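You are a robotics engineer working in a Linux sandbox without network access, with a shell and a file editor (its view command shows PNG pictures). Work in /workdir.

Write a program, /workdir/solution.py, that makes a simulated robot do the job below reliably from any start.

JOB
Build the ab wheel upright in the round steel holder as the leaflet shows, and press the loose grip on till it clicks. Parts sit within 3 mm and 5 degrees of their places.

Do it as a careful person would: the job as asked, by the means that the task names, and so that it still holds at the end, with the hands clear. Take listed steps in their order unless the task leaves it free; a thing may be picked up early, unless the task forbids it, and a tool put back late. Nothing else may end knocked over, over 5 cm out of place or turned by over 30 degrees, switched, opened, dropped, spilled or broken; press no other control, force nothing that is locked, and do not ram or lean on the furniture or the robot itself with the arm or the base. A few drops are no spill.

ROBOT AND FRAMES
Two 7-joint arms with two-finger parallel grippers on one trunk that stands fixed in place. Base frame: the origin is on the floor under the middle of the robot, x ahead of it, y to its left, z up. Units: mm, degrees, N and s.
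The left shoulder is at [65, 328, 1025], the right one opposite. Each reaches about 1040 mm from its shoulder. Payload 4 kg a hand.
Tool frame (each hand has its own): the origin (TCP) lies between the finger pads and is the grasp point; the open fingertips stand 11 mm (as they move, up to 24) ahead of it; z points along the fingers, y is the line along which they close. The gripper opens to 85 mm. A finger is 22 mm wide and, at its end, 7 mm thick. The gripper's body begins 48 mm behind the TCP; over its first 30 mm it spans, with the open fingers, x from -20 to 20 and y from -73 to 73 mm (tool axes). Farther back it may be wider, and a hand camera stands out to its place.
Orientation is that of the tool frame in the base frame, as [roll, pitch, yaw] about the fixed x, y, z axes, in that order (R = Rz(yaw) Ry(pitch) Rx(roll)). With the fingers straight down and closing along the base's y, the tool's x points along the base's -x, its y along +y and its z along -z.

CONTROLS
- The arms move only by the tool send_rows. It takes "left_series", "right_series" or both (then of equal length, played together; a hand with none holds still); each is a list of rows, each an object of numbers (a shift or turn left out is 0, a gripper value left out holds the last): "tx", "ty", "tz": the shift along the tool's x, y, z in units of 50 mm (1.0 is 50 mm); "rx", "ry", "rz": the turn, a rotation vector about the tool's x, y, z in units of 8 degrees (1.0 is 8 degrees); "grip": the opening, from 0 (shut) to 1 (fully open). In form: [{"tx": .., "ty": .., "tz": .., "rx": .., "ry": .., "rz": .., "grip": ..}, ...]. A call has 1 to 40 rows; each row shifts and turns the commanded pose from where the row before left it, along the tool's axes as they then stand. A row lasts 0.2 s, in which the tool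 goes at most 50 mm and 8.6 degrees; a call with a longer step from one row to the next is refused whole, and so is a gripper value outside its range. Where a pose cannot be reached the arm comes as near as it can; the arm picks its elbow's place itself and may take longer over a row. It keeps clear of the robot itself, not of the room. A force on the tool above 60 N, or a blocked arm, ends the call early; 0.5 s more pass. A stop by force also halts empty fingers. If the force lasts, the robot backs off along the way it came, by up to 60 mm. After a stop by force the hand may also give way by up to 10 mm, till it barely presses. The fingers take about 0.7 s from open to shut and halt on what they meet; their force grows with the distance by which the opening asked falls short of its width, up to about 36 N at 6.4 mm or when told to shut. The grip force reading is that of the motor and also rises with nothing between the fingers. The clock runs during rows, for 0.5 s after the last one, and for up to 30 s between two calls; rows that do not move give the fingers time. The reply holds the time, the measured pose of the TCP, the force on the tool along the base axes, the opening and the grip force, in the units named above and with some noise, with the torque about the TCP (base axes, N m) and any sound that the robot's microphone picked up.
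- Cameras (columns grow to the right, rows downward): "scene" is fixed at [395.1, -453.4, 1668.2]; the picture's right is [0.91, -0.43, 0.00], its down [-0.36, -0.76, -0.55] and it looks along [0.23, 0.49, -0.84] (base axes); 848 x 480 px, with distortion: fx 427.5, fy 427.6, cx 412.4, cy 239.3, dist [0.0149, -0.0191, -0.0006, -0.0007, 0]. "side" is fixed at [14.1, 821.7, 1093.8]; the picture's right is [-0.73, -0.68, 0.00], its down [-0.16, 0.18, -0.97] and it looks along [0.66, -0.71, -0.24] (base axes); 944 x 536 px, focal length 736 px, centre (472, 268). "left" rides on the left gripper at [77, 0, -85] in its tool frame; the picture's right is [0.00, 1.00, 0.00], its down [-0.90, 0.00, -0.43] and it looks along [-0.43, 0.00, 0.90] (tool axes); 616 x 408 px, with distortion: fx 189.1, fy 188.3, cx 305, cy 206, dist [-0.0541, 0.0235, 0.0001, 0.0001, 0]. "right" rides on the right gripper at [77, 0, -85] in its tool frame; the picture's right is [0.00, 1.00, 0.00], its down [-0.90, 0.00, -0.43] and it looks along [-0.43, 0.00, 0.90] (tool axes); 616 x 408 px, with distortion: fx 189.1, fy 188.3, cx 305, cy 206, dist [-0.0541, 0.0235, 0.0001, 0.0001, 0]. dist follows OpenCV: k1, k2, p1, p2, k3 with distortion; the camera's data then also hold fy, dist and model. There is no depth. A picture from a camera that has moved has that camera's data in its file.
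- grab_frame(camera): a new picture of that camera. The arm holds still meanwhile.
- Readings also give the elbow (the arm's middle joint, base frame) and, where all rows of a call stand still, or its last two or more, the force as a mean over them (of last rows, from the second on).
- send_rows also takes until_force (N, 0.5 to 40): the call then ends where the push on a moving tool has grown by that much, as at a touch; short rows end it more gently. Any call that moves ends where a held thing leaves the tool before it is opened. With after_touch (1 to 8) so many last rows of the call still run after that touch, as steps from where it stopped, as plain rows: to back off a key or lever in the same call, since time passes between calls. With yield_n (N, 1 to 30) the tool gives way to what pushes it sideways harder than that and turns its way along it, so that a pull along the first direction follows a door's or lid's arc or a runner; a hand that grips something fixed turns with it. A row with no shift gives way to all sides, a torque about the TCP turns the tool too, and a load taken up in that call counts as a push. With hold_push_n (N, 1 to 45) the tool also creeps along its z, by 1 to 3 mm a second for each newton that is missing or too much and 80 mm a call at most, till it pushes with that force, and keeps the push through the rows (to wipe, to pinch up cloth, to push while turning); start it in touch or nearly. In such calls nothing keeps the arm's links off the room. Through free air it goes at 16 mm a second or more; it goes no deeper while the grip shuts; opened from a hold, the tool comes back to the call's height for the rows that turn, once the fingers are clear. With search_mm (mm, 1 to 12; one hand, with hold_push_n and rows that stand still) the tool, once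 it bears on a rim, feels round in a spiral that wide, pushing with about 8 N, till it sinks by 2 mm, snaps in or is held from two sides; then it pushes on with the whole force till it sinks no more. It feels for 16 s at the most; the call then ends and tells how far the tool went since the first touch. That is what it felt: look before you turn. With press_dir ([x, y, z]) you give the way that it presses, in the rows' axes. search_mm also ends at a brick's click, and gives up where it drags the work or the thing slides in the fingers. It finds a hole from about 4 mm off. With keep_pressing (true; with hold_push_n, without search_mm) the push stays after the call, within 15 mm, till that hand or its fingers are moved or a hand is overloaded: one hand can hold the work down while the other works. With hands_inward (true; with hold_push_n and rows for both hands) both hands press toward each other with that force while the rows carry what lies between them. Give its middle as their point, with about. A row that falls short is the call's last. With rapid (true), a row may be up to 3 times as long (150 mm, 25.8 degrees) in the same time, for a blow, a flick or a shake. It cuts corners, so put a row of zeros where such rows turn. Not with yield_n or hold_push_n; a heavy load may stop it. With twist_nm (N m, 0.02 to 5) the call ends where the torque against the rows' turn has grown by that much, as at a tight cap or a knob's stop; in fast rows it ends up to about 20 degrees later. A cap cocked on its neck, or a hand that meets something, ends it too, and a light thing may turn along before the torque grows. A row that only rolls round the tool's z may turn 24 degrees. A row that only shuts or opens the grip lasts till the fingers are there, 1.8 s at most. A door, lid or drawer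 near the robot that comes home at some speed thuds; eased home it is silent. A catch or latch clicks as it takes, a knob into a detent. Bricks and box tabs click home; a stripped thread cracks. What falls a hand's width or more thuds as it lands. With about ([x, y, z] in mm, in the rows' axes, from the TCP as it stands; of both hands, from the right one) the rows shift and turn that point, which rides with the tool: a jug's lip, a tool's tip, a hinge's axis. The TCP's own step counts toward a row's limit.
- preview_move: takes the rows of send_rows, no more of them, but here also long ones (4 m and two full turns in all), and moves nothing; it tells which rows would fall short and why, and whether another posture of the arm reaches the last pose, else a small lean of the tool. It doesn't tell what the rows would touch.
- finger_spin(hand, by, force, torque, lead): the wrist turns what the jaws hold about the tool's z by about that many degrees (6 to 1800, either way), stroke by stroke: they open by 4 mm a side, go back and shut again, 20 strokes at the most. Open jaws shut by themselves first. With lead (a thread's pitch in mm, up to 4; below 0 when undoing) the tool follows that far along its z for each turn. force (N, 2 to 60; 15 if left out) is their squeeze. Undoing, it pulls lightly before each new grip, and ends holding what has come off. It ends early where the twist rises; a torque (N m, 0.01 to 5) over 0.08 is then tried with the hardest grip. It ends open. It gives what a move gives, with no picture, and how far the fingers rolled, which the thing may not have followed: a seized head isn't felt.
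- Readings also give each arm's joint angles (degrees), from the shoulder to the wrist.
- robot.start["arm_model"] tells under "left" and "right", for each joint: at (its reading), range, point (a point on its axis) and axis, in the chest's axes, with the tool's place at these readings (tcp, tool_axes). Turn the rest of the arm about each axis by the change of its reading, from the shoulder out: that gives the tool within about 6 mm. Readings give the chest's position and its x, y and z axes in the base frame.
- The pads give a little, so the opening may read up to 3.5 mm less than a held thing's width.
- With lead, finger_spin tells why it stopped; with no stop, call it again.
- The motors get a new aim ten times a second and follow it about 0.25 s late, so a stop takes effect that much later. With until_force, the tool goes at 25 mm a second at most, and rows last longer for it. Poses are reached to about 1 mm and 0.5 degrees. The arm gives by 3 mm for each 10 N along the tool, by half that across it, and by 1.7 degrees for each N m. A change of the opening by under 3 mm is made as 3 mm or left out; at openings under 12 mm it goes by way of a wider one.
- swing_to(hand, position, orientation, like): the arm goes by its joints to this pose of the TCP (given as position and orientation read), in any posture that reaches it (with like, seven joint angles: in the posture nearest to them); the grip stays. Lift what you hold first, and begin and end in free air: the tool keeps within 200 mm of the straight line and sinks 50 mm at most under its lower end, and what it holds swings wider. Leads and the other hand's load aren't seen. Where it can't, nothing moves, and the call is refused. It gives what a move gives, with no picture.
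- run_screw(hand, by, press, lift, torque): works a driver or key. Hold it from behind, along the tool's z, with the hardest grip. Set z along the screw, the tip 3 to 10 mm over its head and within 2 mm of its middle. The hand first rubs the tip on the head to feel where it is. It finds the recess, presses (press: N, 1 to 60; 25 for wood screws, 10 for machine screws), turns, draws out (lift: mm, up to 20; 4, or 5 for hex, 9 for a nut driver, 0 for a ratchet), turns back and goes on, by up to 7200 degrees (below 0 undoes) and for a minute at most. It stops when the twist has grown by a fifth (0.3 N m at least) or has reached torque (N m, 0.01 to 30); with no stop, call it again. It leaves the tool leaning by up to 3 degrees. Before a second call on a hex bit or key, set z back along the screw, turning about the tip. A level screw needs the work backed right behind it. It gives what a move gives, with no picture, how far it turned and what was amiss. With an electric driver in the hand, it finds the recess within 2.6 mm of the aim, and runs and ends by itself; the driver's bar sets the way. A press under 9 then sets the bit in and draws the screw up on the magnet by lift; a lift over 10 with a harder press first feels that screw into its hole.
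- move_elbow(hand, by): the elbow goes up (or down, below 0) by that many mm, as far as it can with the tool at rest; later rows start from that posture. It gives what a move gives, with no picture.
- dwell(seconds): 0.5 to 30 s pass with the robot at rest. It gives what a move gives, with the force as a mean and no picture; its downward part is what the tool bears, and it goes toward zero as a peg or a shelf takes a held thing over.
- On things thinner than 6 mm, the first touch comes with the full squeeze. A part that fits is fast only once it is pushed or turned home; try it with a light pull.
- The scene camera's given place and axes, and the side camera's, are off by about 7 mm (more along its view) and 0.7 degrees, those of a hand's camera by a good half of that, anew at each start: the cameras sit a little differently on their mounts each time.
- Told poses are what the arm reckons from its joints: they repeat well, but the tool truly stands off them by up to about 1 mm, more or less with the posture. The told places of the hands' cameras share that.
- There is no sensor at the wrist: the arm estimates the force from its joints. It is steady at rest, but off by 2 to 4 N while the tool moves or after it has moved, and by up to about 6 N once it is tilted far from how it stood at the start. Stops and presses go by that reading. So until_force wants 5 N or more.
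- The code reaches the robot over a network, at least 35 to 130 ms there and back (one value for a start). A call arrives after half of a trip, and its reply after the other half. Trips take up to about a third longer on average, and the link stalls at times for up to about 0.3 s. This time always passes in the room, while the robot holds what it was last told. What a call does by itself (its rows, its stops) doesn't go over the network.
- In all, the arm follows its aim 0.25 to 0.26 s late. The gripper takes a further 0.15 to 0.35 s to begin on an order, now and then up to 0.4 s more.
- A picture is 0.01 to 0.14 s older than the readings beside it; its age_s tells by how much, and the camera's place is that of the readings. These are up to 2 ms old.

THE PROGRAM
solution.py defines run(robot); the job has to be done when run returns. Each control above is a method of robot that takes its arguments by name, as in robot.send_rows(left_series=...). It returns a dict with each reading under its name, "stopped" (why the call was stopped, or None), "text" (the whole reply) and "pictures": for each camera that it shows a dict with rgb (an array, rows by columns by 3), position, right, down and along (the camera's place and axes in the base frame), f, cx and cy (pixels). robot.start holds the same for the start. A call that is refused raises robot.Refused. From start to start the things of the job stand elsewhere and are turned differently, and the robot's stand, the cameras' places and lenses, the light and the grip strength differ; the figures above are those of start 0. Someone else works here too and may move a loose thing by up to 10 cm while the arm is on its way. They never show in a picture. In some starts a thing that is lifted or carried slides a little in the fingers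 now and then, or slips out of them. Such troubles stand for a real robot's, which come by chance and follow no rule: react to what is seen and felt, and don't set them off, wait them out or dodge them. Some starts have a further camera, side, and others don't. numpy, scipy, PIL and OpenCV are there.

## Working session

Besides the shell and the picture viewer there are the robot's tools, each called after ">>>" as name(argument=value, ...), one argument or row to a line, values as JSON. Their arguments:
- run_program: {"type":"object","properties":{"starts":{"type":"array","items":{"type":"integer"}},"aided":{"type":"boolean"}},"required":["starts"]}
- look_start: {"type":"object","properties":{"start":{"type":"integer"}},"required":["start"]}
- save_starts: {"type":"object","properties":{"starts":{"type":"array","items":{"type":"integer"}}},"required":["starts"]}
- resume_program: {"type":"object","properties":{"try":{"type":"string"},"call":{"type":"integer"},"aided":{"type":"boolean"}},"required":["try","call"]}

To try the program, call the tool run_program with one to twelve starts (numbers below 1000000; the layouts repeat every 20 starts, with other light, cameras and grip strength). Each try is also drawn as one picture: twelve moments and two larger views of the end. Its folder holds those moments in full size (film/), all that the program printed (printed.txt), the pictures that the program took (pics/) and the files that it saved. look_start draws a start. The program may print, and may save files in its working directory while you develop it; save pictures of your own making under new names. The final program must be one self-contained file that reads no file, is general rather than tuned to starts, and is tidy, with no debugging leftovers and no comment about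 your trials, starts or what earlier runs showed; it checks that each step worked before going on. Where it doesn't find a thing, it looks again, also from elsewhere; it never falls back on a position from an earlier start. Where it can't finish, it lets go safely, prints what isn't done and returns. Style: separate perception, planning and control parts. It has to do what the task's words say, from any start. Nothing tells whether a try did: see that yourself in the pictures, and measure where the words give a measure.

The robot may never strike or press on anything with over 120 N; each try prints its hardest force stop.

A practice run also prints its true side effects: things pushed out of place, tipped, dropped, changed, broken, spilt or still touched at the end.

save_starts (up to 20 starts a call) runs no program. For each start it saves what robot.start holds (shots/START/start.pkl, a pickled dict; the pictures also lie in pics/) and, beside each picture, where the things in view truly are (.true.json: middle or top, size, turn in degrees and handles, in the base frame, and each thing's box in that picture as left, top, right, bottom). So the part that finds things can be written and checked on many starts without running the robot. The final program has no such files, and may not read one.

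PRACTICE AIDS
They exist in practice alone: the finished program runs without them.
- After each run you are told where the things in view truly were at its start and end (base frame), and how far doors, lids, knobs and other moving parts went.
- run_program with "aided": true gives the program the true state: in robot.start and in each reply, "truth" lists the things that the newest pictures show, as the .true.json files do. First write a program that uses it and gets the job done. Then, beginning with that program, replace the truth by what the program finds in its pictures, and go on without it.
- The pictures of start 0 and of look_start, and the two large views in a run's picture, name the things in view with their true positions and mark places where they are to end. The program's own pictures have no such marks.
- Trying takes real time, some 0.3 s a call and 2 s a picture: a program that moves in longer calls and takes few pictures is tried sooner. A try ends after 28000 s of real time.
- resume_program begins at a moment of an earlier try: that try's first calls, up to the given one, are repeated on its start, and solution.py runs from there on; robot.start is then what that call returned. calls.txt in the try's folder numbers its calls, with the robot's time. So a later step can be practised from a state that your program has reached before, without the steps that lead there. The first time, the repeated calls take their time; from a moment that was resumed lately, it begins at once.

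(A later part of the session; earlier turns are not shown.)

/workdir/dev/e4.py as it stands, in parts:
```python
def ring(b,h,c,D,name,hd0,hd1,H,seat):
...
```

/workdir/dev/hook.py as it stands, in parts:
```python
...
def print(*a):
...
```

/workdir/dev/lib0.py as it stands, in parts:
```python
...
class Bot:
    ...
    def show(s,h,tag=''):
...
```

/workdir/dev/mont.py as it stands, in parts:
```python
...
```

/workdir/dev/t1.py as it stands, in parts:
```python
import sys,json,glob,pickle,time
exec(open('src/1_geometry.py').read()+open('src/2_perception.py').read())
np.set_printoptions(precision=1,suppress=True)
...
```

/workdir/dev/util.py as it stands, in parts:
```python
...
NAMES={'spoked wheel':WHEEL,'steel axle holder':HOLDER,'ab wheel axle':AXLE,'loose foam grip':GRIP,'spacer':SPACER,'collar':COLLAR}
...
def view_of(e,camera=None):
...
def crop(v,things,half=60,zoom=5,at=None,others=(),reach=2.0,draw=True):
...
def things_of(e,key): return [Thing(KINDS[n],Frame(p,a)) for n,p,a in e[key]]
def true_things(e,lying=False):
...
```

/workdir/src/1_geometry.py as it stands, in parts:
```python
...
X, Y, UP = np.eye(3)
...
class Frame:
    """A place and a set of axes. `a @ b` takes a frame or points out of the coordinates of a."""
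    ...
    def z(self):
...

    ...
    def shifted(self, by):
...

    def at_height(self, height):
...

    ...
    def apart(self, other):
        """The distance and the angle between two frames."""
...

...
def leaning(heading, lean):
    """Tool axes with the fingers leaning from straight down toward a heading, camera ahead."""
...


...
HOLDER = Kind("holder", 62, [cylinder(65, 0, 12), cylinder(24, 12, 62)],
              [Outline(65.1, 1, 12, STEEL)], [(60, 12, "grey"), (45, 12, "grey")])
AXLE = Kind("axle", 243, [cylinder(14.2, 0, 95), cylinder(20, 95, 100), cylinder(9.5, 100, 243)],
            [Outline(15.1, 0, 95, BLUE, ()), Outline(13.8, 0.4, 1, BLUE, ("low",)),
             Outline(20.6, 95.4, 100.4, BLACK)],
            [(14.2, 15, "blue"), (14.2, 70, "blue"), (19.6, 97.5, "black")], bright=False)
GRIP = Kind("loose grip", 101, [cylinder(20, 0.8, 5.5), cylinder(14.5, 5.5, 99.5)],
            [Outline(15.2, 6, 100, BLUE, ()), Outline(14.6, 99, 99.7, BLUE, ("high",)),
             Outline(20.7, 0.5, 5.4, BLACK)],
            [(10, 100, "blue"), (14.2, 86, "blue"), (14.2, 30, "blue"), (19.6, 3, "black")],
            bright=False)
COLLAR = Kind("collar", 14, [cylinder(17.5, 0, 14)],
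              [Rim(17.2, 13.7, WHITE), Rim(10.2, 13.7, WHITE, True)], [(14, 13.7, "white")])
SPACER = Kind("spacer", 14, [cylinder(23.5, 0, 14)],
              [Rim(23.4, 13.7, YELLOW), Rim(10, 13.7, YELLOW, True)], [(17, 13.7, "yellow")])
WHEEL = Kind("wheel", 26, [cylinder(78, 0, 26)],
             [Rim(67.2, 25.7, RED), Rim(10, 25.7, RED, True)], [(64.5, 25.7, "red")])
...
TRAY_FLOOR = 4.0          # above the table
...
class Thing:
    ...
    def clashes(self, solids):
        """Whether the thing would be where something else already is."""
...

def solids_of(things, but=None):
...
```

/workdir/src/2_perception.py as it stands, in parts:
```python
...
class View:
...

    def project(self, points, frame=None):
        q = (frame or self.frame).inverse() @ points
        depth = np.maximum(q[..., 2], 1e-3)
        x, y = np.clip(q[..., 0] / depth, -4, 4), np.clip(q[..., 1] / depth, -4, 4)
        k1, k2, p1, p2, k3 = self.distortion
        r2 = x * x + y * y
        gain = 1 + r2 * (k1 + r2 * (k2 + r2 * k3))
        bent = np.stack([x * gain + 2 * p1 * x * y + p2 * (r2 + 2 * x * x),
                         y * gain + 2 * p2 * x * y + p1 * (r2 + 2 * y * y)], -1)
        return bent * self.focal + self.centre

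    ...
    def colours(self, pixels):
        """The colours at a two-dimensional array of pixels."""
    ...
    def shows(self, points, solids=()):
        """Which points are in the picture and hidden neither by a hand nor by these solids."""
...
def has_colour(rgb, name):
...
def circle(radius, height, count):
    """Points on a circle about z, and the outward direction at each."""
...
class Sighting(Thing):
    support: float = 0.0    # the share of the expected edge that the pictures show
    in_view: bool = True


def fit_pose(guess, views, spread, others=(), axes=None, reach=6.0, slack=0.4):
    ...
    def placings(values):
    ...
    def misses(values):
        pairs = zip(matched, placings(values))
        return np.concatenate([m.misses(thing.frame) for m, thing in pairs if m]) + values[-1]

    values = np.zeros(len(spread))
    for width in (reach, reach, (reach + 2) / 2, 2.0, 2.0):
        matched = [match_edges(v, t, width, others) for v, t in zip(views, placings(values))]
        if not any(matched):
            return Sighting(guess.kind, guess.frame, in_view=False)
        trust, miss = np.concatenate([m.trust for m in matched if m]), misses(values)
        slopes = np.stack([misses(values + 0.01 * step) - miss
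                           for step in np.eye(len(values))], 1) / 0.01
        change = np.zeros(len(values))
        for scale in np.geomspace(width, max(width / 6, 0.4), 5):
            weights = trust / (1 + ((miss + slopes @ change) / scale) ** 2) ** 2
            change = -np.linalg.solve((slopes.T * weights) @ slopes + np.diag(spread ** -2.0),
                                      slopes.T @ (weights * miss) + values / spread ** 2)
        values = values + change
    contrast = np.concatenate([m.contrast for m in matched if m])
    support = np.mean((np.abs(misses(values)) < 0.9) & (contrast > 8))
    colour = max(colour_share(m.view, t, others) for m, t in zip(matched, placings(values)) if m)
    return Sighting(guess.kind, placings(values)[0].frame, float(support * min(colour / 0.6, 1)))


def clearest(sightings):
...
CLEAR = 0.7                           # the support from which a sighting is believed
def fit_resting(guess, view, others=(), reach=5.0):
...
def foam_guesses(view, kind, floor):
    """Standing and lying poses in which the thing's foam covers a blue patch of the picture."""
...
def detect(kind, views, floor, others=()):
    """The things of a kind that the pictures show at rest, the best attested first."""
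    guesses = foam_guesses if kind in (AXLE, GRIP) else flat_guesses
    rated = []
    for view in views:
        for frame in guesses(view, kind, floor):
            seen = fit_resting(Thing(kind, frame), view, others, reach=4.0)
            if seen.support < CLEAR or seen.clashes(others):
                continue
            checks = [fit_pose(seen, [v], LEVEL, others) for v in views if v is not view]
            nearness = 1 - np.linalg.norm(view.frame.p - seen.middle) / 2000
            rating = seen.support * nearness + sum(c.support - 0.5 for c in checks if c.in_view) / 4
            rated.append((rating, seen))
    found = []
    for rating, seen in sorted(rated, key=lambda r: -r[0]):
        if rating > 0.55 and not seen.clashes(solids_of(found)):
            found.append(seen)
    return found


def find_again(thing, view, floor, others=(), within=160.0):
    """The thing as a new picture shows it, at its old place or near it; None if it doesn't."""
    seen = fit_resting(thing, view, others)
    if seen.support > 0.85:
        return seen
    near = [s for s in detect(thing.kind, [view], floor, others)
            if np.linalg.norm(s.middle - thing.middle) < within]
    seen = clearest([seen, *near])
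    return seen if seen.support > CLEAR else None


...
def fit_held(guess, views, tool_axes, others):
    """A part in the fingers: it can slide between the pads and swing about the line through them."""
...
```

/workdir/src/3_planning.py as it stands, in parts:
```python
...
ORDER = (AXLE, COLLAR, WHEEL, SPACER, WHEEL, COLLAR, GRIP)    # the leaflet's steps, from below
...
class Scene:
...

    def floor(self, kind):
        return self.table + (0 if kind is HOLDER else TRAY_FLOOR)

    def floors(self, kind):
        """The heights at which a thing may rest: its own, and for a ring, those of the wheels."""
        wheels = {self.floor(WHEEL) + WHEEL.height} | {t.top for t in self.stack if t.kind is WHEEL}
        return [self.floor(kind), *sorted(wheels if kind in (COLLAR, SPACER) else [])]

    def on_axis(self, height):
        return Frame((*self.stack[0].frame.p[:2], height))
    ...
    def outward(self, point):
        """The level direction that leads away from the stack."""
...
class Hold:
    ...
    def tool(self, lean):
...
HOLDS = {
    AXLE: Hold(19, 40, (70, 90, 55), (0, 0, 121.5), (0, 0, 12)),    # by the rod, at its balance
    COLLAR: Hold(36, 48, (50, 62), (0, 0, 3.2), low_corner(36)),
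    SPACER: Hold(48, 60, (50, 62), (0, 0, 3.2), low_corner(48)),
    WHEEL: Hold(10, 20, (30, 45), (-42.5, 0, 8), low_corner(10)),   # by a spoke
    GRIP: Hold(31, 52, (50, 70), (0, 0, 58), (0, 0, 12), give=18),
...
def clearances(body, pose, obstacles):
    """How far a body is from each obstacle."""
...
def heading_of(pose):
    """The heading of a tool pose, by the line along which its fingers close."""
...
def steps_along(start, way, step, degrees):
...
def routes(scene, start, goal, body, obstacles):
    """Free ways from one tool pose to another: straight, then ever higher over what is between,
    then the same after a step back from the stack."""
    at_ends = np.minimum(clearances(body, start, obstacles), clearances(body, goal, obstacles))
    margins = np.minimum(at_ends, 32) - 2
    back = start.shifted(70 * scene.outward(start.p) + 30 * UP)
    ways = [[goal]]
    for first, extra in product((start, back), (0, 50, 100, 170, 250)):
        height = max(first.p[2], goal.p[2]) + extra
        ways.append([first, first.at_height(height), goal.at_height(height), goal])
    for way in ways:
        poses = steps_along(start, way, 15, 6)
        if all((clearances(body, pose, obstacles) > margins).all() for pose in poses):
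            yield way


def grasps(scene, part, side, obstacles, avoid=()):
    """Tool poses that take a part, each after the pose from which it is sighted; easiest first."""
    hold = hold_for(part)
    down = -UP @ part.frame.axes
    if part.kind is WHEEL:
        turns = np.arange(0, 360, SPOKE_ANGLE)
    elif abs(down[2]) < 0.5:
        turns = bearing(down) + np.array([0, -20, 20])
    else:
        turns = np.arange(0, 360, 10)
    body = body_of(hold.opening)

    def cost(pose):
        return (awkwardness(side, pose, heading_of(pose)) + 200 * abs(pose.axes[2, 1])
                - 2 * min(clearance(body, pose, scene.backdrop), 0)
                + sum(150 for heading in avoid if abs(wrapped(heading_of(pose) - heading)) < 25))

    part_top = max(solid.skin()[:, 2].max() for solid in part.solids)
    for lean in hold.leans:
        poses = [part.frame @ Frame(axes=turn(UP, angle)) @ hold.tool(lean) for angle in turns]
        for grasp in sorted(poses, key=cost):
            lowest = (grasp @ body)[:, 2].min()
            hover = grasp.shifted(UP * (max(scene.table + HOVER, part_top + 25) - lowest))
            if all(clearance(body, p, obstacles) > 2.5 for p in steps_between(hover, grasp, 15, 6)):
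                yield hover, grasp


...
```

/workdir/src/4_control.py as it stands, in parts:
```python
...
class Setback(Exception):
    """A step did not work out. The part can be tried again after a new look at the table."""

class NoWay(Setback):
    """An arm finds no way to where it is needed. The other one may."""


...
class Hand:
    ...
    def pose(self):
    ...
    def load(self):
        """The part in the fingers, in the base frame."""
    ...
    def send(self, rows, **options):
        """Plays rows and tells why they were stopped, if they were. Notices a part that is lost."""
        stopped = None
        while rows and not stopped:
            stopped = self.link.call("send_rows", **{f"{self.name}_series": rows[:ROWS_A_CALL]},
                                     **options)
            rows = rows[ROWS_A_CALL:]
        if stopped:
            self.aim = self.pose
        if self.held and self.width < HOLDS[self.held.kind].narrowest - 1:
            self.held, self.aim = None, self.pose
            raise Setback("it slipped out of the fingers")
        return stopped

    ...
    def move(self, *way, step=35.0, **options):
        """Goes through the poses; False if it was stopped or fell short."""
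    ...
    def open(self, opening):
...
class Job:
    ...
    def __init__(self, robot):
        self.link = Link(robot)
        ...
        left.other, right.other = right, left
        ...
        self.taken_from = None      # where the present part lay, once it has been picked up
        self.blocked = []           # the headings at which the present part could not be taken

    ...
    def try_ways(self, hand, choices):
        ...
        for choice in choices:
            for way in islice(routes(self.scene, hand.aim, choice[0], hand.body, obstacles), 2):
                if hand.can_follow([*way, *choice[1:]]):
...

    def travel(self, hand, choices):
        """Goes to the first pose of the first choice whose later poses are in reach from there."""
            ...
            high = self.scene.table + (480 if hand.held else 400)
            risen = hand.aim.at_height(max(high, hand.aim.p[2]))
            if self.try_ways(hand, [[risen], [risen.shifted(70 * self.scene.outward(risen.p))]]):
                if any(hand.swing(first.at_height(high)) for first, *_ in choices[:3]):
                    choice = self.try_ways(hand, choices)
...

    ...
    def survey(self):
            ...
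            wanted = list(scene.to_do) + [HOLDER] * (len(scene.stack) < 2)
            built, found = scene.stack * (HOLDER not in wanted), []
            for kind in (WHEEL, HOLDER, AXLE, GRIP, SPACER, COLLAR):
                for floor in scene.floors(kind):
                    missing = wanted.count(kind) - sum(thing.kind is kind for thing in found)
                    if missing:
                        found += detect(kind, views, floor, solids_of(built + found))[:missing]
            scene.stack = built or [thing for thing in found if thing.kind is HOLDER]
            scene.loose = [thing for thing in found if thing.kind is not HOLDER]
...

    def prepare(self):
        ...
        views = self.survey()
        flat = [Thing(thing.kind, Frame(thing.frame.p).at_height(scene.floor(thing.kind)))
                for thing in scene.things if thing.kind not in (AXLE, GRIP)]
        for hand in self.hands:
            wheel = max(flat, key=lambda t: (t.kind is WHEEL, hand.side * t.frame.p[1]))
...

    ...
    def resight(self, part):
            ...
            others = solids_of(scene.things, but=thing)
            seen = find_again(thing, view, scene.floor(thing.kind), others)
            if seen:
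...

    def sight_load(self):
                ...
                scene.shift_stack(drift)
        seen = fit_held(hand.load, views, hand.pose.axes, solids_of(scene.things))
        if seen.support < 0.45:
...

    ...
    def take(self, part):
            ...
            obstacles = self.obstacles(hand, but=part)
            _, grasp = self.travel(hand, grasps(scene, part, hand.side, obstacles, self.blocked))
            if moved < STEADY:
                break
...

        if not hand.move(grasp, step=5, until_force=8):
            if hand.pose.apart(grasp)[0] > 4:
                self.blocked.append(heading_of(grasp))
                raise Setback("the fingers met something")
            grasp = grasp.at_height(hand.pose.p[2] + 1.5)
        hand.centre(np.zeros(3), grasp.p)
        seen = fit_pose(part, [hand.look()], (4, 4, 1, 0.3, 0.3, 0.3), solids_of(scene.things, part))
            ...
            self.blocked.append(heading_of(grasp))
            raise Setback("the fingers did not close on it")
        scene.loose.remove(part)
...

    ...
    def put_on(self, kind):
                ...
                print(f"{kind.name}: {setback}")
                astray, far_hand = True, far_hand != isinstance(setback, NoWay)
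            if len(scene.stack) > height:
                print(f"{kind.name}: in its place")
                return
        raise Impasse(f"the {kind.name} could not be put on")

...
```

View /workdir/v/a6.png

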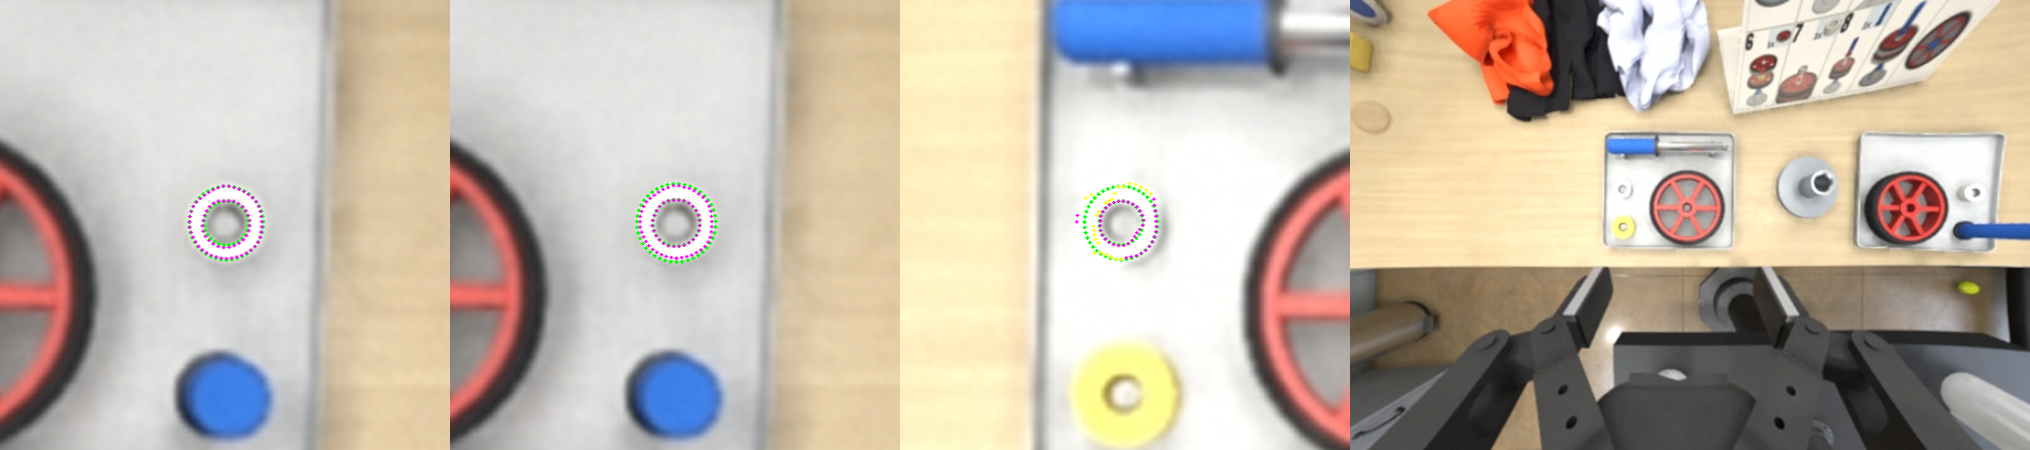

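```bash
cd /workdir; cat > dev/ed.py <<'E'
def sub(path, pairs):
    s=open(path).read()
    for a,b in pairs:
        assert s.count(a)==1,(path,a,s.count(a))
        s=s.replace(a,b)
    open(path,'w').write(s)
E
python3 - <<'E'
import sys; sys.path.insert(0,'dev')
from ed import sub
sub('src/2_perception.py',[
('''    def project(self, points, frame=None):
''','''    def allow_for_squash(self, tool, ratio):
        """Bends the view so that a part which the fingers flatten by this ratio seems round."""
        squash = np.eye(3) + (ratio - 1) * np.outer(tool.axes[:, 1], tool.axes[:, 1])
        eye = tool.p + np.linalg.solve(squash, self.frame.p - tool.p)
        self.frame = Frame(eye, squash @ self.frame.axes)

    def project(self, points, frame=None):
'''),
('''    support: float = 0.0    # the share of the expected edge that the pictures show
    in_view: bool = True
''','''    support: float = 0.0    # the share of the expected edge that the pictures show
    in_view: int = 0        # how many points of that edge were not hidden
'''),
("return Sighting(guess.kind, guess.frame, in_view=False)","return Sighting(guess.kind, guess.frame)"),
('''    return Sighting(guess.kind, placings(values)[0].frame, float(support * min(colour / 0.6, 1)))
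''','''    return Sighting(guess.kind, placings(values)[0].frame, support * min(colour / 0.6, 1),
                    len(contrast))
'''),
("if seen.support < CLEAR or seen.clashes(others):","if seen.support < CLEAR or seen.in_view < 32 or seen.clashes(others):"),
('''def find_again(thing, view, floor, others=(), within=160.0):
    """The thing as a new picture shows it, at its old place or near it; None if it doesn't."""
    seen = fit_resting(thing, view, others)
    if seen.support > 0.85:
        return seen
    near = [s for s in detect(thing.kind, [view], floor, others)
            if np.linalg.norm(s.middle - thing.middle) < within]
    seen = clearest([seen, *near])
    return seen if seen.support > CLEAR else None
''','''def resting_height(kind, table):
    return table + (0 if kind is HOLDER else TRAY_FLOOR)


def find_things(wanted, known, views, table):
    """As many of the wanted things as the pictures show. A ring may also have fallen on a wheel."""
    found = []

    def seek(kind, floor, accept):
        missing = wanted.count(kind) - sum(thing.kind is kind for thing in found)
        if missing:
            seen = detect(kind, views, floor, solids_of(known + found))
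            found.extend(islice(filter(accept, seen), missing))

    for kind in (WHEEL, HOLDER, AXLE, GRIP, SPACER, COLLAR):
        seek(kind, resting_height(kind, table), lambda thing: True)
    for wheel, kind in product([t for t in known + found if t.kind is WHEEL], (SPACER, COLLAR)):
        seek(kind, wheel.top, lambda ring: np.linalg.norm(ring.middle - wheel.middle) < 80)
    return found


def find_again(thing, view, floor, others=(), within=160.0):
    """The thing as a new picture shows it, at its old place or near it; None if it doesn't."""
    seen = fit_resting(thing, view, others)
    if seen.in_view and seen.support < 0.85:
        seen = clearest([seen] + [
            other for other in detect(thing.kind, [view], floor, others)
            if np.linalg.norm(other.middle - thing.middle) < within
            and other.support > min(seen.support + 0.15, 0.85)])
    return seen if seen.support > CLEAR else None
'''),
])
sub('src/3_planning.py',[
('''    def floor(self, kind):
        return self.table + (0 if kind is HOLDER else TRAY_FLOOR)

    def floors(self, kind):
        """The heights at which a thing may rest: its own, and for a ring, those of the wheels."""
        wheels = {self.floor(WHEEL) + WHEEL.height} | {t.top for t in self.stack if t.kind is WHEEL}
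        return [self.floor(kind), *sorted(wheels if kind in (COLLAR, SPACER) else [])]

''',''),
('''    """Free ways from one tool pose to another: straight, then ever higher over what is between,
    then the same after a step back from the stack."""
    at_ends = np.minimum(clearances(body, start, obstacles), clearances(body, goal, obstacles))
    margins = np.minimum(at_ends, 32) - 2
    back = start.shifted(70 * scene.outward(start.p) + 30 * UP)
    ways = [[goal]]
    for first, extra in product((start, back), (0, 50, 100, 170, 250)):
        height = max(first.p[2], goal.p[2]) + extra
        ways.append([first, first.at_height(height), goal.at_height(height), goal])
    for way in ways:
        poses = steps_along(start, way, 15, 6)
        if all((clearances(body, pose, obstacles) > margins).all() for pose in poses):
            yield way
''','''    """Free ways from one tool pose to another: straight, or as low as may be over what is between.

    The hand may first step back from the stack, and it may turn after it has risen or meanwhile.
    """
    at_ends = np.minimum(clearances(body, start, obstacles), clearances(body, goal, obstacles))
    margins = np.minimum(at_ends, 32) - 2

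    def is_free(way):
        poses = steps_along(start, way, 15, 6)
        return all((clearances(body, pose, obstacles) > margins).all() for pose in poses)

    yield from filter(is_free, [[goal]])
    back = start.shifted(70 * scene.outward(start.p) + 30 * UP)
    for first, axes in product((start, back), (start.axes, goal.axes)):
        heights = max(first.p[2], goal.p[2]) + np.array([0, 50, 100, 170, 250])
        ways = ([first, Frame(first.p, axes).at_height(h), goal.at_height(h), goal] for h in heights)
        yield from islice(filter(is_free, ways), 1)


def exits(scene, pose, height):
    """Poses in free air from which an arm can swing: above this one, or upright, or not so high."""
    places = (pose.p, pose.p + 70 * scene.outward(pose.p))
    turns = (pose.axes, leaning(heading_of(pose), 0))
    return [Frame(place, axes).at_height(max(height - less, pose.p[2]))
            for less, place, axes in product((0, 100), places, turns)]
'''),
('''    """Tool poses that take a part, each after the pose from which it is sighted; easiest first."""''',
 '''    """For each way to take a part, the tool poses that sight, grasp and raise it; easiest first."""'''),
("+ 200 * abs(pose.axes[2, 1])","+ 80 * abs(pose.axes[2, 1])"),
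("                yield hover, grasp\n","                yield hover, grasp, grasp.shifted(UP * 160)\n"),
])
sub('src/4_control.py',[
("islice(routes(self.scene, hand.aim, choice[0], hand.body, obstacles), 2):","routes(self.scene, hand.aim, choice[0], hand.body, obstacles):"),
('''            risen = hand.aim.at_height(max(high, hand.aim.p[2]))
            if self.try_ways(hand, [[risen], [risen.shifted(70 * self.scene.outward(risen.p))]]):
''','''            if self.try_ways(hand, [[pose] for pose in exits(self.scene, hand.aim, high)]):
'''),
('''            built, found = scene.stack * (HOLDER not in wanted), []
            for kind in (WHEEL, HOLDER, AXLE, GRIP, SPACER, COLLAR):
                for floor in scene.floors(kind):
                    missing = wanted.count(kind) - sum(thing.kind is kind for thing in found)
                    if missing:
                        found += detect(kind, views, floor, solids_of(built + found))[:missing]
''','''            built = [] if HOLDER in wanted else scene.stack
            found = find_things(wanted, built, views, scene.table)
'''),
('''        flat = [Thing(thing.kind, Frame(thing.frame.p).at_height(scene.floor(thing.kind)))
                for thing in scene.things if thing.kind not in (AXLE, GRIP)]
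''','''        flat = [Thing(t.kind, Frame(t.frame.p).at_height(resting_height(t.kind, scene.table)))
                for t in scene.things if t.kind not in (AXLE, GRIP)]
'''),
("find_again(thing, view, scene.floor(thing.kind), others)","find_again(thing, view, resting_height(thing.kind, scene.table), others)"),
('''        seen = fit_held(hand.load, views,''','''        ratio = hand.width / HOLDS[hand.held.kind].width
        for view in views if ratio < 0.85 else []:
            view.allow_for_squash(hand.pose, ratio)
        seen = fit_held(hand.load, views,'''),
('''            _, grasp = self.travel(hand, grasps(scene, part, hand.side, obstacles, self.blocked))
''','''            grasp = self.travel(hand, grasps(scene, part, hand.side, obstacles, self.blocked))[1]
'''),
('''        if not hand.move(grasp, step=5, until_force=8):
            if hand.pose.apart(grasp)[0] > 4:
                self.blocked.append(heading_of(grasp))
''','''        self.blocked.append(heading_of(grasp))
        if not hand.move(grasp, step=5, until_force=8):
            if hand.pose.apart(grasp)[0] > 4:
'''),
('''            self.blocked.append(heading_of(grasp))
            raise Setback("the fingers did not close on it")''','''            raise Setback("the fingers did not close on it")'''),
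('''class NoWay(Setback):''','''class Slip(Setback):
    """The part has left the fingers."""


class NoWay(Setback):'''),
('''raise Setback("it slipped out of the fingers")''','''raise Slip("it slipped out of the fingers")'''),
('''                astray, far_hand = True, far_hand != isinstance(setback, NoWay)
''','''                astray, far_hand = True, far_hand != isinstance(setback, NoWay)
                if isinstance(setback, Slip):
                    self.tried = []
'''),
("# the headings at which the present part could not be taken","# the headings at which the present part was taken to no avail"),
])
s=open('src/4_control.py').read().replace('self.blocked = []  ','self.tried = []    ').replace('self.blocked','self.tried'); open('src/4_control.py','w').write(s)
E
grep -n "floor(" src/*.py dev/hook.py; cat > dev/reg.py <<'E'
# replays the survey after calibration of logged runs and compares with the truth
from util import *
import os
bad=0;n=0;pts={}
for d in sorted(glob.glob('/workdir/runs/%s_start*'%sys.argv[1])):
    if not os.path.exists(d+'/log.pkl'): continue
    L=load(d.split('/')[-1]); idx=[i for i,e in enumerate(L) if e['tag']=='survey:1'][:2]
    vs=[view_of(L[i]) for i in idx]; e=L[idx[0]]
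    found=find_things(list(ORDER)+[HOLDER],[],vs,e['table'])
    tr=[t for i in idx for t in L[i]['truth'] if t['name'] in NAMES]
    errs=[min(np.linalg.norm(f.middle-t['centre']) for t in tr if NAMES[t['name']] is f.kind) for f in found]
    for f in found: pts.setdefault(f.kind.name,[]).append(f.in_view)
    n+=1
    if len(found)<8 or max(errs)>7: print(d,[(f.kind.name,round(x)) for f,x in zip(found,errs)])
print(n,{k:(min(v),int(np.median(v))) for k,v in pts.items()})
E
cd dev; time python3 reg.py '01[0-5]'
```

```text
/workdir/runs/011_start36 [('wheel', 0), ('wheel', 1), ('holder', 2), ('axle', 2), ('spacer', 1), ('collar', 1), ('collar', 1)]
/workdir/runs/015_start76 [('wheel', 1), ('wheel', 1), ('holder', 2), ('axle', 1), ('spacer', 1), ('collar', 1), ('collar', 1)]
/workdir/runs/015_start79 [('wheel', 1), ('wheel', 1), ('holder', 3), ('axle', 1), ('loose grip', 6), ('spacer', 3), ('collar', 1)]
58 {'wheel': (113, 124), 'holder': (85, 96), 'axle': (102, 104), 'loose grip': (62, 104), 'spacer': (86, 86), 'collar': (71, 71)}
real	3m19.557s
user	3m29.506s
sys	0m7.991s
```

```bash
cd /workdir/dev; cat > a9.py <<'E'
from util import *
ims=[]
for run,i in (('015_start76',79),('015_start76',78),('015_start76',11),('011_start36',11)):
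    L=load(run); e=L[i]; v=view_of(e)
    g=[t for t in true_things(e) if t.kind is GRIP][0]
    cands=[g]+[t for t in things_of(e,'loose') if t.kind is GRIP]
    for c in cands+[Thing(GRIP,f) for f in foam_guesses(v,GRIP,e['table']+4) if np.linalg.norm(f.p-g.frame.p)<60]:
        s=fit_resting(c,v,reach=4.0)
        sh=[]
        for radius,height,colour in GRIP.marks:
            p=s.frame@circle(radius,height,32)[0]; p=p[v.shows(p,s.solids)]
            sh.append((len(p),round(float(has_colour(v.colours(v.project(p)[None]),colour).mean()),2) if len(p) else None))
        print(run,i,c.middle-g.middle,round(c.frame.z[2],2),'->',round(s.support,2),s.in_view,s.middle-g.middle,sh)
    ims.append(crop(v,[g],half=37,zoom=6))
cv2.imwrite('/workdir/v/a6.png',np.hstack(ims)[...,::-1])
E
python3 a9.py
```

```text
015_start76 79 [0. 0. 0.] 1.0 -> 0.99 103 [ 0.81 -0.73 -0.16] [(32, 1.0), (12, 1.0), (12, 1.0), (18, 1.0)]
015_start76 79 [-0.6   0.24  0.18] 1.0 -> 0.99 103 [ 0.81 -0.75 -0.09] [(32, 1.0), (12, 1.0), (12, 1.0), (18, 1.0)]
015_start76 79 [ 2.51  2.76 -0.33] 1.0 -> 0.99 103 [ 0.83 -0.7  -0.41] [(32, 1.0), (12, 1.0), (12, 1.0), (18, 1.0)]
015_start76 79 [  3.7    4.78 -32.88] 0.0 -> 0.0 103 [ -2.55   6.39 -32.95] [(0, None), (18, 0.0), (18, 0.61), (16, 0.81)]
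015_start76 78 [0. 0. 0.] 1.0 -> 0.93 105 [-0.67  0.16  0.3 ] [(32, 1.0), (17, 1.0), (17, 1.0), (16, 1.0)]
015_start76 78 [-14.9  -26.7  -33.57] -0.09 -> 0.0 105 [-10.47 -25.63 -33.75] [(32, 0.0), (17, 0.0), (17, 1.0), (16, 0.62)]
015_start76 78 [ 2.9  10.67 -0.33] 1.0 -> 0.94 104 [-0.6   0.24  0.18] [(32, 1.0), (17, 1.0), (17, 1.0), (16, 1.0)]
015_start76 78 [ 15.36  47.19 -32.88] 0.0 -> 0.25 112 [  9.51  41.44 -32.82] [(0, None), (18, 1.0), (18, 1.0), (16, 0.62)]
015_start76 78 [ 15.12  47.28 -32.88] 0.0 -> 0.22 112 [ 16.86  39.15 -32.77] [(0, None), (17, 1.0), (17, 1.0), (16, 0.5)]
015_start76 11 [0. 0. 0.] 1.0 -> 0.33 44 [ 6.61  6.33 -0.03] [(0, None), (0, None), (11, 0.27), (14, 1.0)]
015_start76 11 [  1.26 -10.23  -0.07] 1.0 -> 0.43 21 [  0.37 -22.09  -0.04] [(0, None), (0, None), (0, None), (9, 1.0)]
011_start36 11 [0. 0. 0.] 1.0 -> 0.53 104 [ 0.03  1.08 -0.18] [(32, 1.0), (17, 1.0), (17, 1.0), (19, 0.32)]
011_start36 11 [ 0.56 -2.03 -5.77] 1.0 -> 0.79 104 [-1.17 -0.31 -8.08] [(32, 1.0), (17, 1.0), (17, 1.0), (19, 0.47)]
011_start36 11 [-1.98 -1.04 -0.23] 1.0 -> 0.53 104 [-0.02  1.04 -0.41] [(32, 1.0), (17, 1.0), (17, 1.0), (19, 0.32)]
011_start36 11 [ -5.66  -5.44 -32.78] 0.0 -> 0.0 117 [ -0.36   0.47 -32.75] [(0, None), (18, 0.0), (18, 0.22), (17, 0.0)]
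```

View /workdir/v/a6.png

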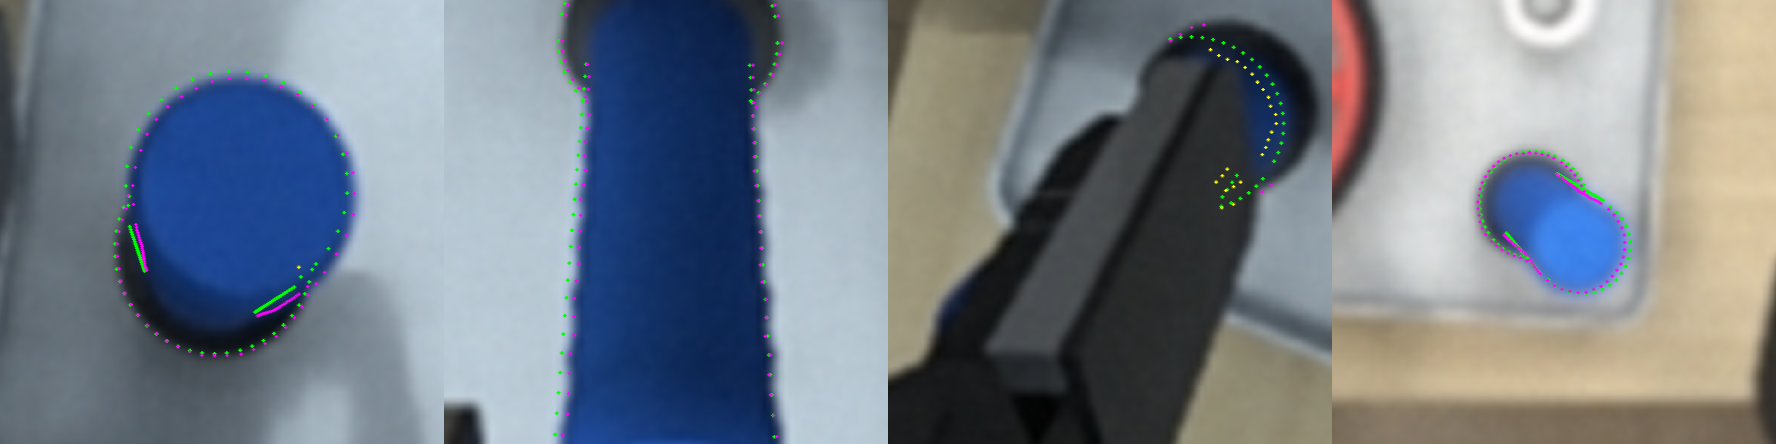

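```bash
cd /workdir; ls; ls runs dev src; wc -l src/*; cat dev/build.sh; cat src/1_geometry.py
```

```text
dev
pics
runs
shots
solution.py
src
start0
tools_dump.py
v
dev:
a1.py
a2.py
a3.py
a4.py
a5.py
a6.py
a7.py
a8.py
a9.py
build.sh
cam0.py
cfg.py
e1.py
e2.py
e3.py
e4.py
e5.py
ed.py
extra.py
hook.py
inject.py
lib0.py
mont.py
reg.py
show.py
sol_013.py
src_013
sum.py
t1.py
t2.py
t3.py
t4.py
t5.py
t6.py
t7.py
t8.py
util.py

runs:
002_start0
003_start0
004_start0
005_start0
006_start0
007_start0
008_start0
009_start10
009_start11
009_start18
009_start2
009_start3
009_start5
010_start1
010_start10
010_start11
010_start12
010_start2
010_start3
010_start4
010_start5
010_start6
010_start7
010_start8
010_start9
011_start22
011_start29
011_start32
011_start33
011_start34
011_start35
011_start36
011_start37
011_start38
011_start39
011_start40
011_start44
012_start32
012_start39
012_start41
012_start43
012_start45
012_start46
012_start47
012_start48
012_start50
012_start51
012_start52
012_start59
013_start60
013_start61
013_start62
013_start63
013_start64
013_start65
013_start66
013_start67
013_start68
013_start69
014_start69
015_start70
015_start71
015_start72
015_start73
015_start74
015_start75
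015_start76
015_start77
015_start78
015_start79
015_start80
015_start81

src:
1_geometry.py
2_perception.py
3_planning.py
4_control.py
  285 src/1_geometry.py
  419 src/2_perception.py
  286 src/3_planning.py
  509 src/4_control.py
 1499 total
#!/bin/bash
cd /workdir
cat src/[1-4]_*.py > solution.py
[ "$1" = final ] || cat dev/hook.py $2 >> solution.py
python3 -c "exec(open('solution.py').read())" && wc -l solution.py
"""Builds the ab wheel in its holder: axle, collar, wheel, spacer, wheel, collar, loose grip.

All places are measured with the two hand cameras, by fitting the outlines of the round parts to
the pictures. One hand works, leaning so that the axle passes beside it and each part can be
lowered right down to its seat; the other hand watches. Units: mm, degrees, N.

The file has four parts: geometry, perception, planning and control.
"""
from contextlib import suppress
from dataclasses import dataclass
from functools import lru_cache
from itertools import islice, product

import cv2
import numpy as np
from scipy.optimize import least_squares
from scipy.spatial.transform import Rotation


# ==================================================================================================
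# Geometry
# ==================================================================================================

X, Y, UP = np.eye(3)


def unit(v):
    v = np.asarray(v, float)
    return v / np.maximum(np.linalg.norm(v, axis=-1, keepdims=True), 1e-9)


def turn(axis, degrees):
    return Rotation.from_rotvec(unit(axis) * np.radians(degrees)).as_matrix()


def angle_between(a, b):
    return float(np.degrees(np.arccos(np.clip(unit(a) @ unit(b), -1, 1))))


def wrapped(degrees, period=360.0):
    return (degrees + period / 2) % period - period / 2


def bearing(v):
    return float(np.degrees(np.arctan2(v[1], v[0])))


def level(heading):
    """The level unit vector that points toward a heading."""
    return turn(UP, heading) @ X


class Frame:
    """A place and a set of axes. `a @ b` takes a frame or points out of the coordinates of a."""

    def __init__(self, p=(0, 0, 0), axes=None):
        self.p = np.array(p, float)
        self.axes = np.eye(3) if axes is None else np.array(axes, float)

    def __matmul__(self, other):
        if isinstance(other, Frame):
            return Frame(self @ other.p, self.axes @ other.axes)
        return np.asarray(other, float) @ self.axes.T + self.p

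    @property
    def z(self):
        return self.axes[:, 2]

    def inverse(self):
        return Frame(-self.p @ self.axes, self.axes.T)

    def shifted(self, by):
        return Frame(self.p + by, self.axes)

    def at_height(self, height):
        return Frame((*self.p[:2], height), self.axes)

    def pointed(self, direction):
        """The same frame, tipped the shortest way till its z has this direction."""
        tip = turn(np.cross(self.z, direction), angle_between(self.z, direction))
        return Frame(self.p, tip @ self.axes)

    def turn_to(self, other):
        """The rotation vector in degrees, in this frame's axes, that leads to the other's axes."""
        return Rotation.from_matrix(self.axes.T @ other.axes).as_rotvec(degrees=True)

    def apart(self, other):
        """The distance and the angle between two frames."""
        return np.linalg.norm(other.p - self.p), np.linalg.norm(self.turn_to(other))

    def toward(self, other, share):
        part = Rotation.from_rotvec(self.turn_to(other) * share, degrees=True).as_matrix()
        return Frame(self.p + (other.p - self.p) * share, self.axes @ part)


def small_motion(values):
    """The frame for three shifts and a rotation vector in degrees."""
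    return Frame(values[:3], Rotation.from_rotvec(values[3:6], degrees=True).as_matrix())


@dataclass
class Solid:
    """A box, or a cylinder along z, about the origin of its frame."""
    frame: Frame
    half: np.ndarray
    round: bool = False

    def placed(self, frame):
        return Solid(frame @ self.frame, self.half, self.round)

    def grown(self, by):
        return Solid(self.frame, self.half + by, self.round)

    def distance(self, points):
        """The distance of each point from the surface, below zero inside."""
        q = np.abs(self.frame.inverse() @ points)
        if self.round:
            q = np.stack([np.hypot(q[:, 0], q[:, 1]) - self.half[0], q[:, 2] - self.half[2]], 1)
        else:
            q = q - self.half

    def hides(self, eye, points):
        """Whether the solid lies between the eye and each of the points."""
        back = self.frame.inverse()
        start = back @ eye
        ray = back @ points - start
        ray[np.abs(ray) < 1e-9] = 1e-9
        a, b = (-self.half - start) / ray, (self.half - start) / ray
        enter, leave = np.minimum(a, b).max(1), np.maximum(a, b).min(1)
        if self.round:
            square = (ray[:, :2] ** 2).sum(1)
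            middle = -(ray[:, :2] @ start[:2]) / square
            spread = middle ** 2 - (start[:2] @ start[:2] - self.half[0] ** 2) / square
            spread = np.sqrt(np.maximum(spread, 0))
            enter, leave = np.maximum(enter, middle - spread), np.minimum(leave, middle + spread)
        return np.maximum(enter, 0) < np.minimum(leave, 1)

    def skin(self, spacing=8.0):
        """Points spread over the surface."""
        lines = [np.linspace(-h, h, int(np.ceil(2 * h / spacing)) + 1) for h in self.half]
        grid = np.stack(np.meshgrid(*lines), -1).reshape(-1, 3)
        grid = grid[(np.abs(grid) > self.half - 1e-6).any(1)]
        if self.round:
            grid[:, :2] = unit(grid[:, :2]) * np.abs(grid[:, :2]).max(1, keepdims=True)
        return self.frame @ grid


def cylinder(radius, low, high):
    return Solid(Frame((0, 0, (low + high) / 2)), np.array([radius, radius, (high - low) / 2]), True)


def box(xs, ys, zs):
    spans = np.array([xs, ys, zs], float)
    return Solid(Frame(spans.mean(1)), np.abs(spans[:, 1] - spans[:, 0]) / 2)


def link(start, end, width, thickness):
    """A bar between two (y, z) points, with its width along x."""
    start, end = np.array([0.0, *start]), np.array([0.0, *end])
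    half = np.array([width, thickness, np.linalg.norm(end - start) + thickness]) / 2
    return Solid(Frame((start + end) / 2).pointed(end - start), half)


# --- the hand, in its tool frame

FULL_OPENING = 85.0
FINGER_WIDTH = 22.0
CAMERA_PLACE = np.array([77.0, 0.0, -85.0])


def fingertip_reach(opening):
    """How far the fingertips stand ahead of the TCP; they swing on 57 mm links."""
    return 24.0 - 57.0 + np.sqrt(57.0 ** 2 - (opening / 2 - 6.0) ** 2)


def hand_solids(opening, with_camera=True):
    tip, pad = fingertip_reach(opening), opening / 2
    solids = [box((-20, 20), (-42, 42), (-100, -47)), cylinder(38, -165, -98),
              cylinder(46, -310, -165), box((-57, -30), (-21, 21), (-122, -82))]
    if with_camera:
        solids += [Solid(Frame((83, 0, -98), turn(Y, -25.5)), np.array([14.0, 21.0, 14.0])),
                   box((38, 75), (-12, 12), (-126, -106)), box((38, 92), (-48, 48), (-185, -132))]
    for s in (-1, 1):
        solids += [box((-11, 11), (s * pad, s * (pad + 7)), (tip - 38, tip)),
                   box((-8, 8), (s * (pad + 7), s * (pad + 13)), (tip - 38, tip - 7)),
                   link((s * 13, -74), (s * (pad + 7), tip - 43), 36, 12),
                   link((s * (pad + 8), tip - 42), (s * (pad + 26), tip - 45), 30, 13),
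                   link((s * (61 + 0.08 * opening), -63 - 0.25 * opening),
                        (s * (pad + 26), tip - 46), 36, 12)]
    return solids


def leaning(heading, lean):
    """Tool axes with the fingers leaning from straight down toward a heading, camera ahead."""
    return turn(UP, heading) @ turn(X, 180) @ turn(Y, lean)


# --- the things of the job; each one's frame lies in the middle of its foot, with z along its axis

# A tint is a mix of the colour channels that is high on a surface and drops at its edges.
RED, YELLOW, BLUE = (1, -1, 0), (0.5, 0.5, -1), (-1, 0, 1)
WHITE, BLACK = (0.33, 0.33, 0.33), (-0.33, -0.33, -0.33)
STEEL = (-1.5, 0, 1.5)


@dataclass(frozen=True)
class Rim:
    """The outer or inner edge of a flat face that looks along +z."""
    radius: float
    height: float
    tint: tuple
    inner: bool = False


@dataclass(frozen=True)
class Outline:
    """The silhouette of a cylinder: its two sides, and those of its ends that are named."""
    radius: float
    low: float
    high: float
    tint: tuple
    ends: tuple = ("low", "high")


@dataclass(eq=False)
class Kind:
    name: str
    height: float
    solids: list
    edges: list
    marks: list            # circles on the surface of a known colour: (radius, height, colour)
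    bright: bool = True    # a camera's blur widens what is bright


HOLDER = Kind("holder", 62, [cylinder(65, 0, 12), cylinder(24, 12, 62)],
              [Outline(65.1, 1, 12, STEEL)], [(60, 12, "grey"), (45, 12, "grey")])
AXLE = Kind("axle", 243, [cylinder(14.2, 0, 95), cylinder(20, 95, 100), cylinder(9.5, 100, 243)],
            [Outline(15.1, 0, 95, BLUE, ()), Outline(13.8, 0.4, 1, BLUE, ("low",)),
             Outline(20.6, 95.4, 100.4, BLACK)],
            [(14.2, 15, "blue"), (14.2, 70, "blue"), (19.6, 97.5, "black")], bright=False)
GRIP = Kind("loose grip", 101, [cylinder(20, 0.8, 5.5), cylinder(14.5, 5.5, 99.5)],
            [Outline(15.2, 6, 100, BLUE, ()), Outline(14.6, 99, 99.7, BLUE, ("high",)),
             Outline(20.7, 0.5, 5.4, BLACK)],
            [(10, 100, "blue"), (14.2, 86, "blue"), (14.2, 30, "blue"), (19.6, 3, "black")],
            bright=False)
COLLAR = Kind("collar", 14, [cylinder(17.5, 0, 14)],
              [Rim(17.2, 13.7, WHITE), Rim(10.2, 13.7, WHITE, True)], [(14, 13.7, "white")])
SPACER = Kind("spacer", 14, [cylinder(23.5, 0, 14)],
              [Rim(23.4, 13.7, YELLOW), Rim(10, 13.7, YELLOW, True)], [(17, 13.7, "yellow")])
WHEEL = Kind("wheel", 26, [cylinder(78, 0, 26)],
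             [Rim(67.2, 25.7, RED), Rim(10, 25.7, RED, True)], [(64.5, 25.7, "red")])

TABLE_HEIGHT = 760.0      # only a first guess: heights are measured
TRAY_FLOOR = 4.0          # above the table
CRADLE_HEIGHT = 25.0      # of a lying axle's middle line, above the tray's floor
HOLDER_FLOOR = 14.0       # the bottom of the holder's bore, above its foot
FLANGE_TOP = 101.0        # where the stack begins, above the axle's foot
SPOKE_ANGLE = 60.0


@dataclass(eq=False)
class Thing:
    kind: Kind
    frame: Frame

    @property
    def solids(self):
        return [solid.placed(self.frame) for solid in self.kind.solids]

    @property
    def middle(self):
        return self.frame @ (UP * self.kind.height / 2)

    @property
    def top(self):
        return self.frame.p[2] + self.kind.height

    def clashes(self, solids):
        """Whether the thing would be where something else already is."""
        return any(solid.distance(self.middle[None])[0] < 5 for solid in solids)


def solids_of(things, but=None):
    return [solid for thing in things if thing is not but for solid in thing.solids]
```

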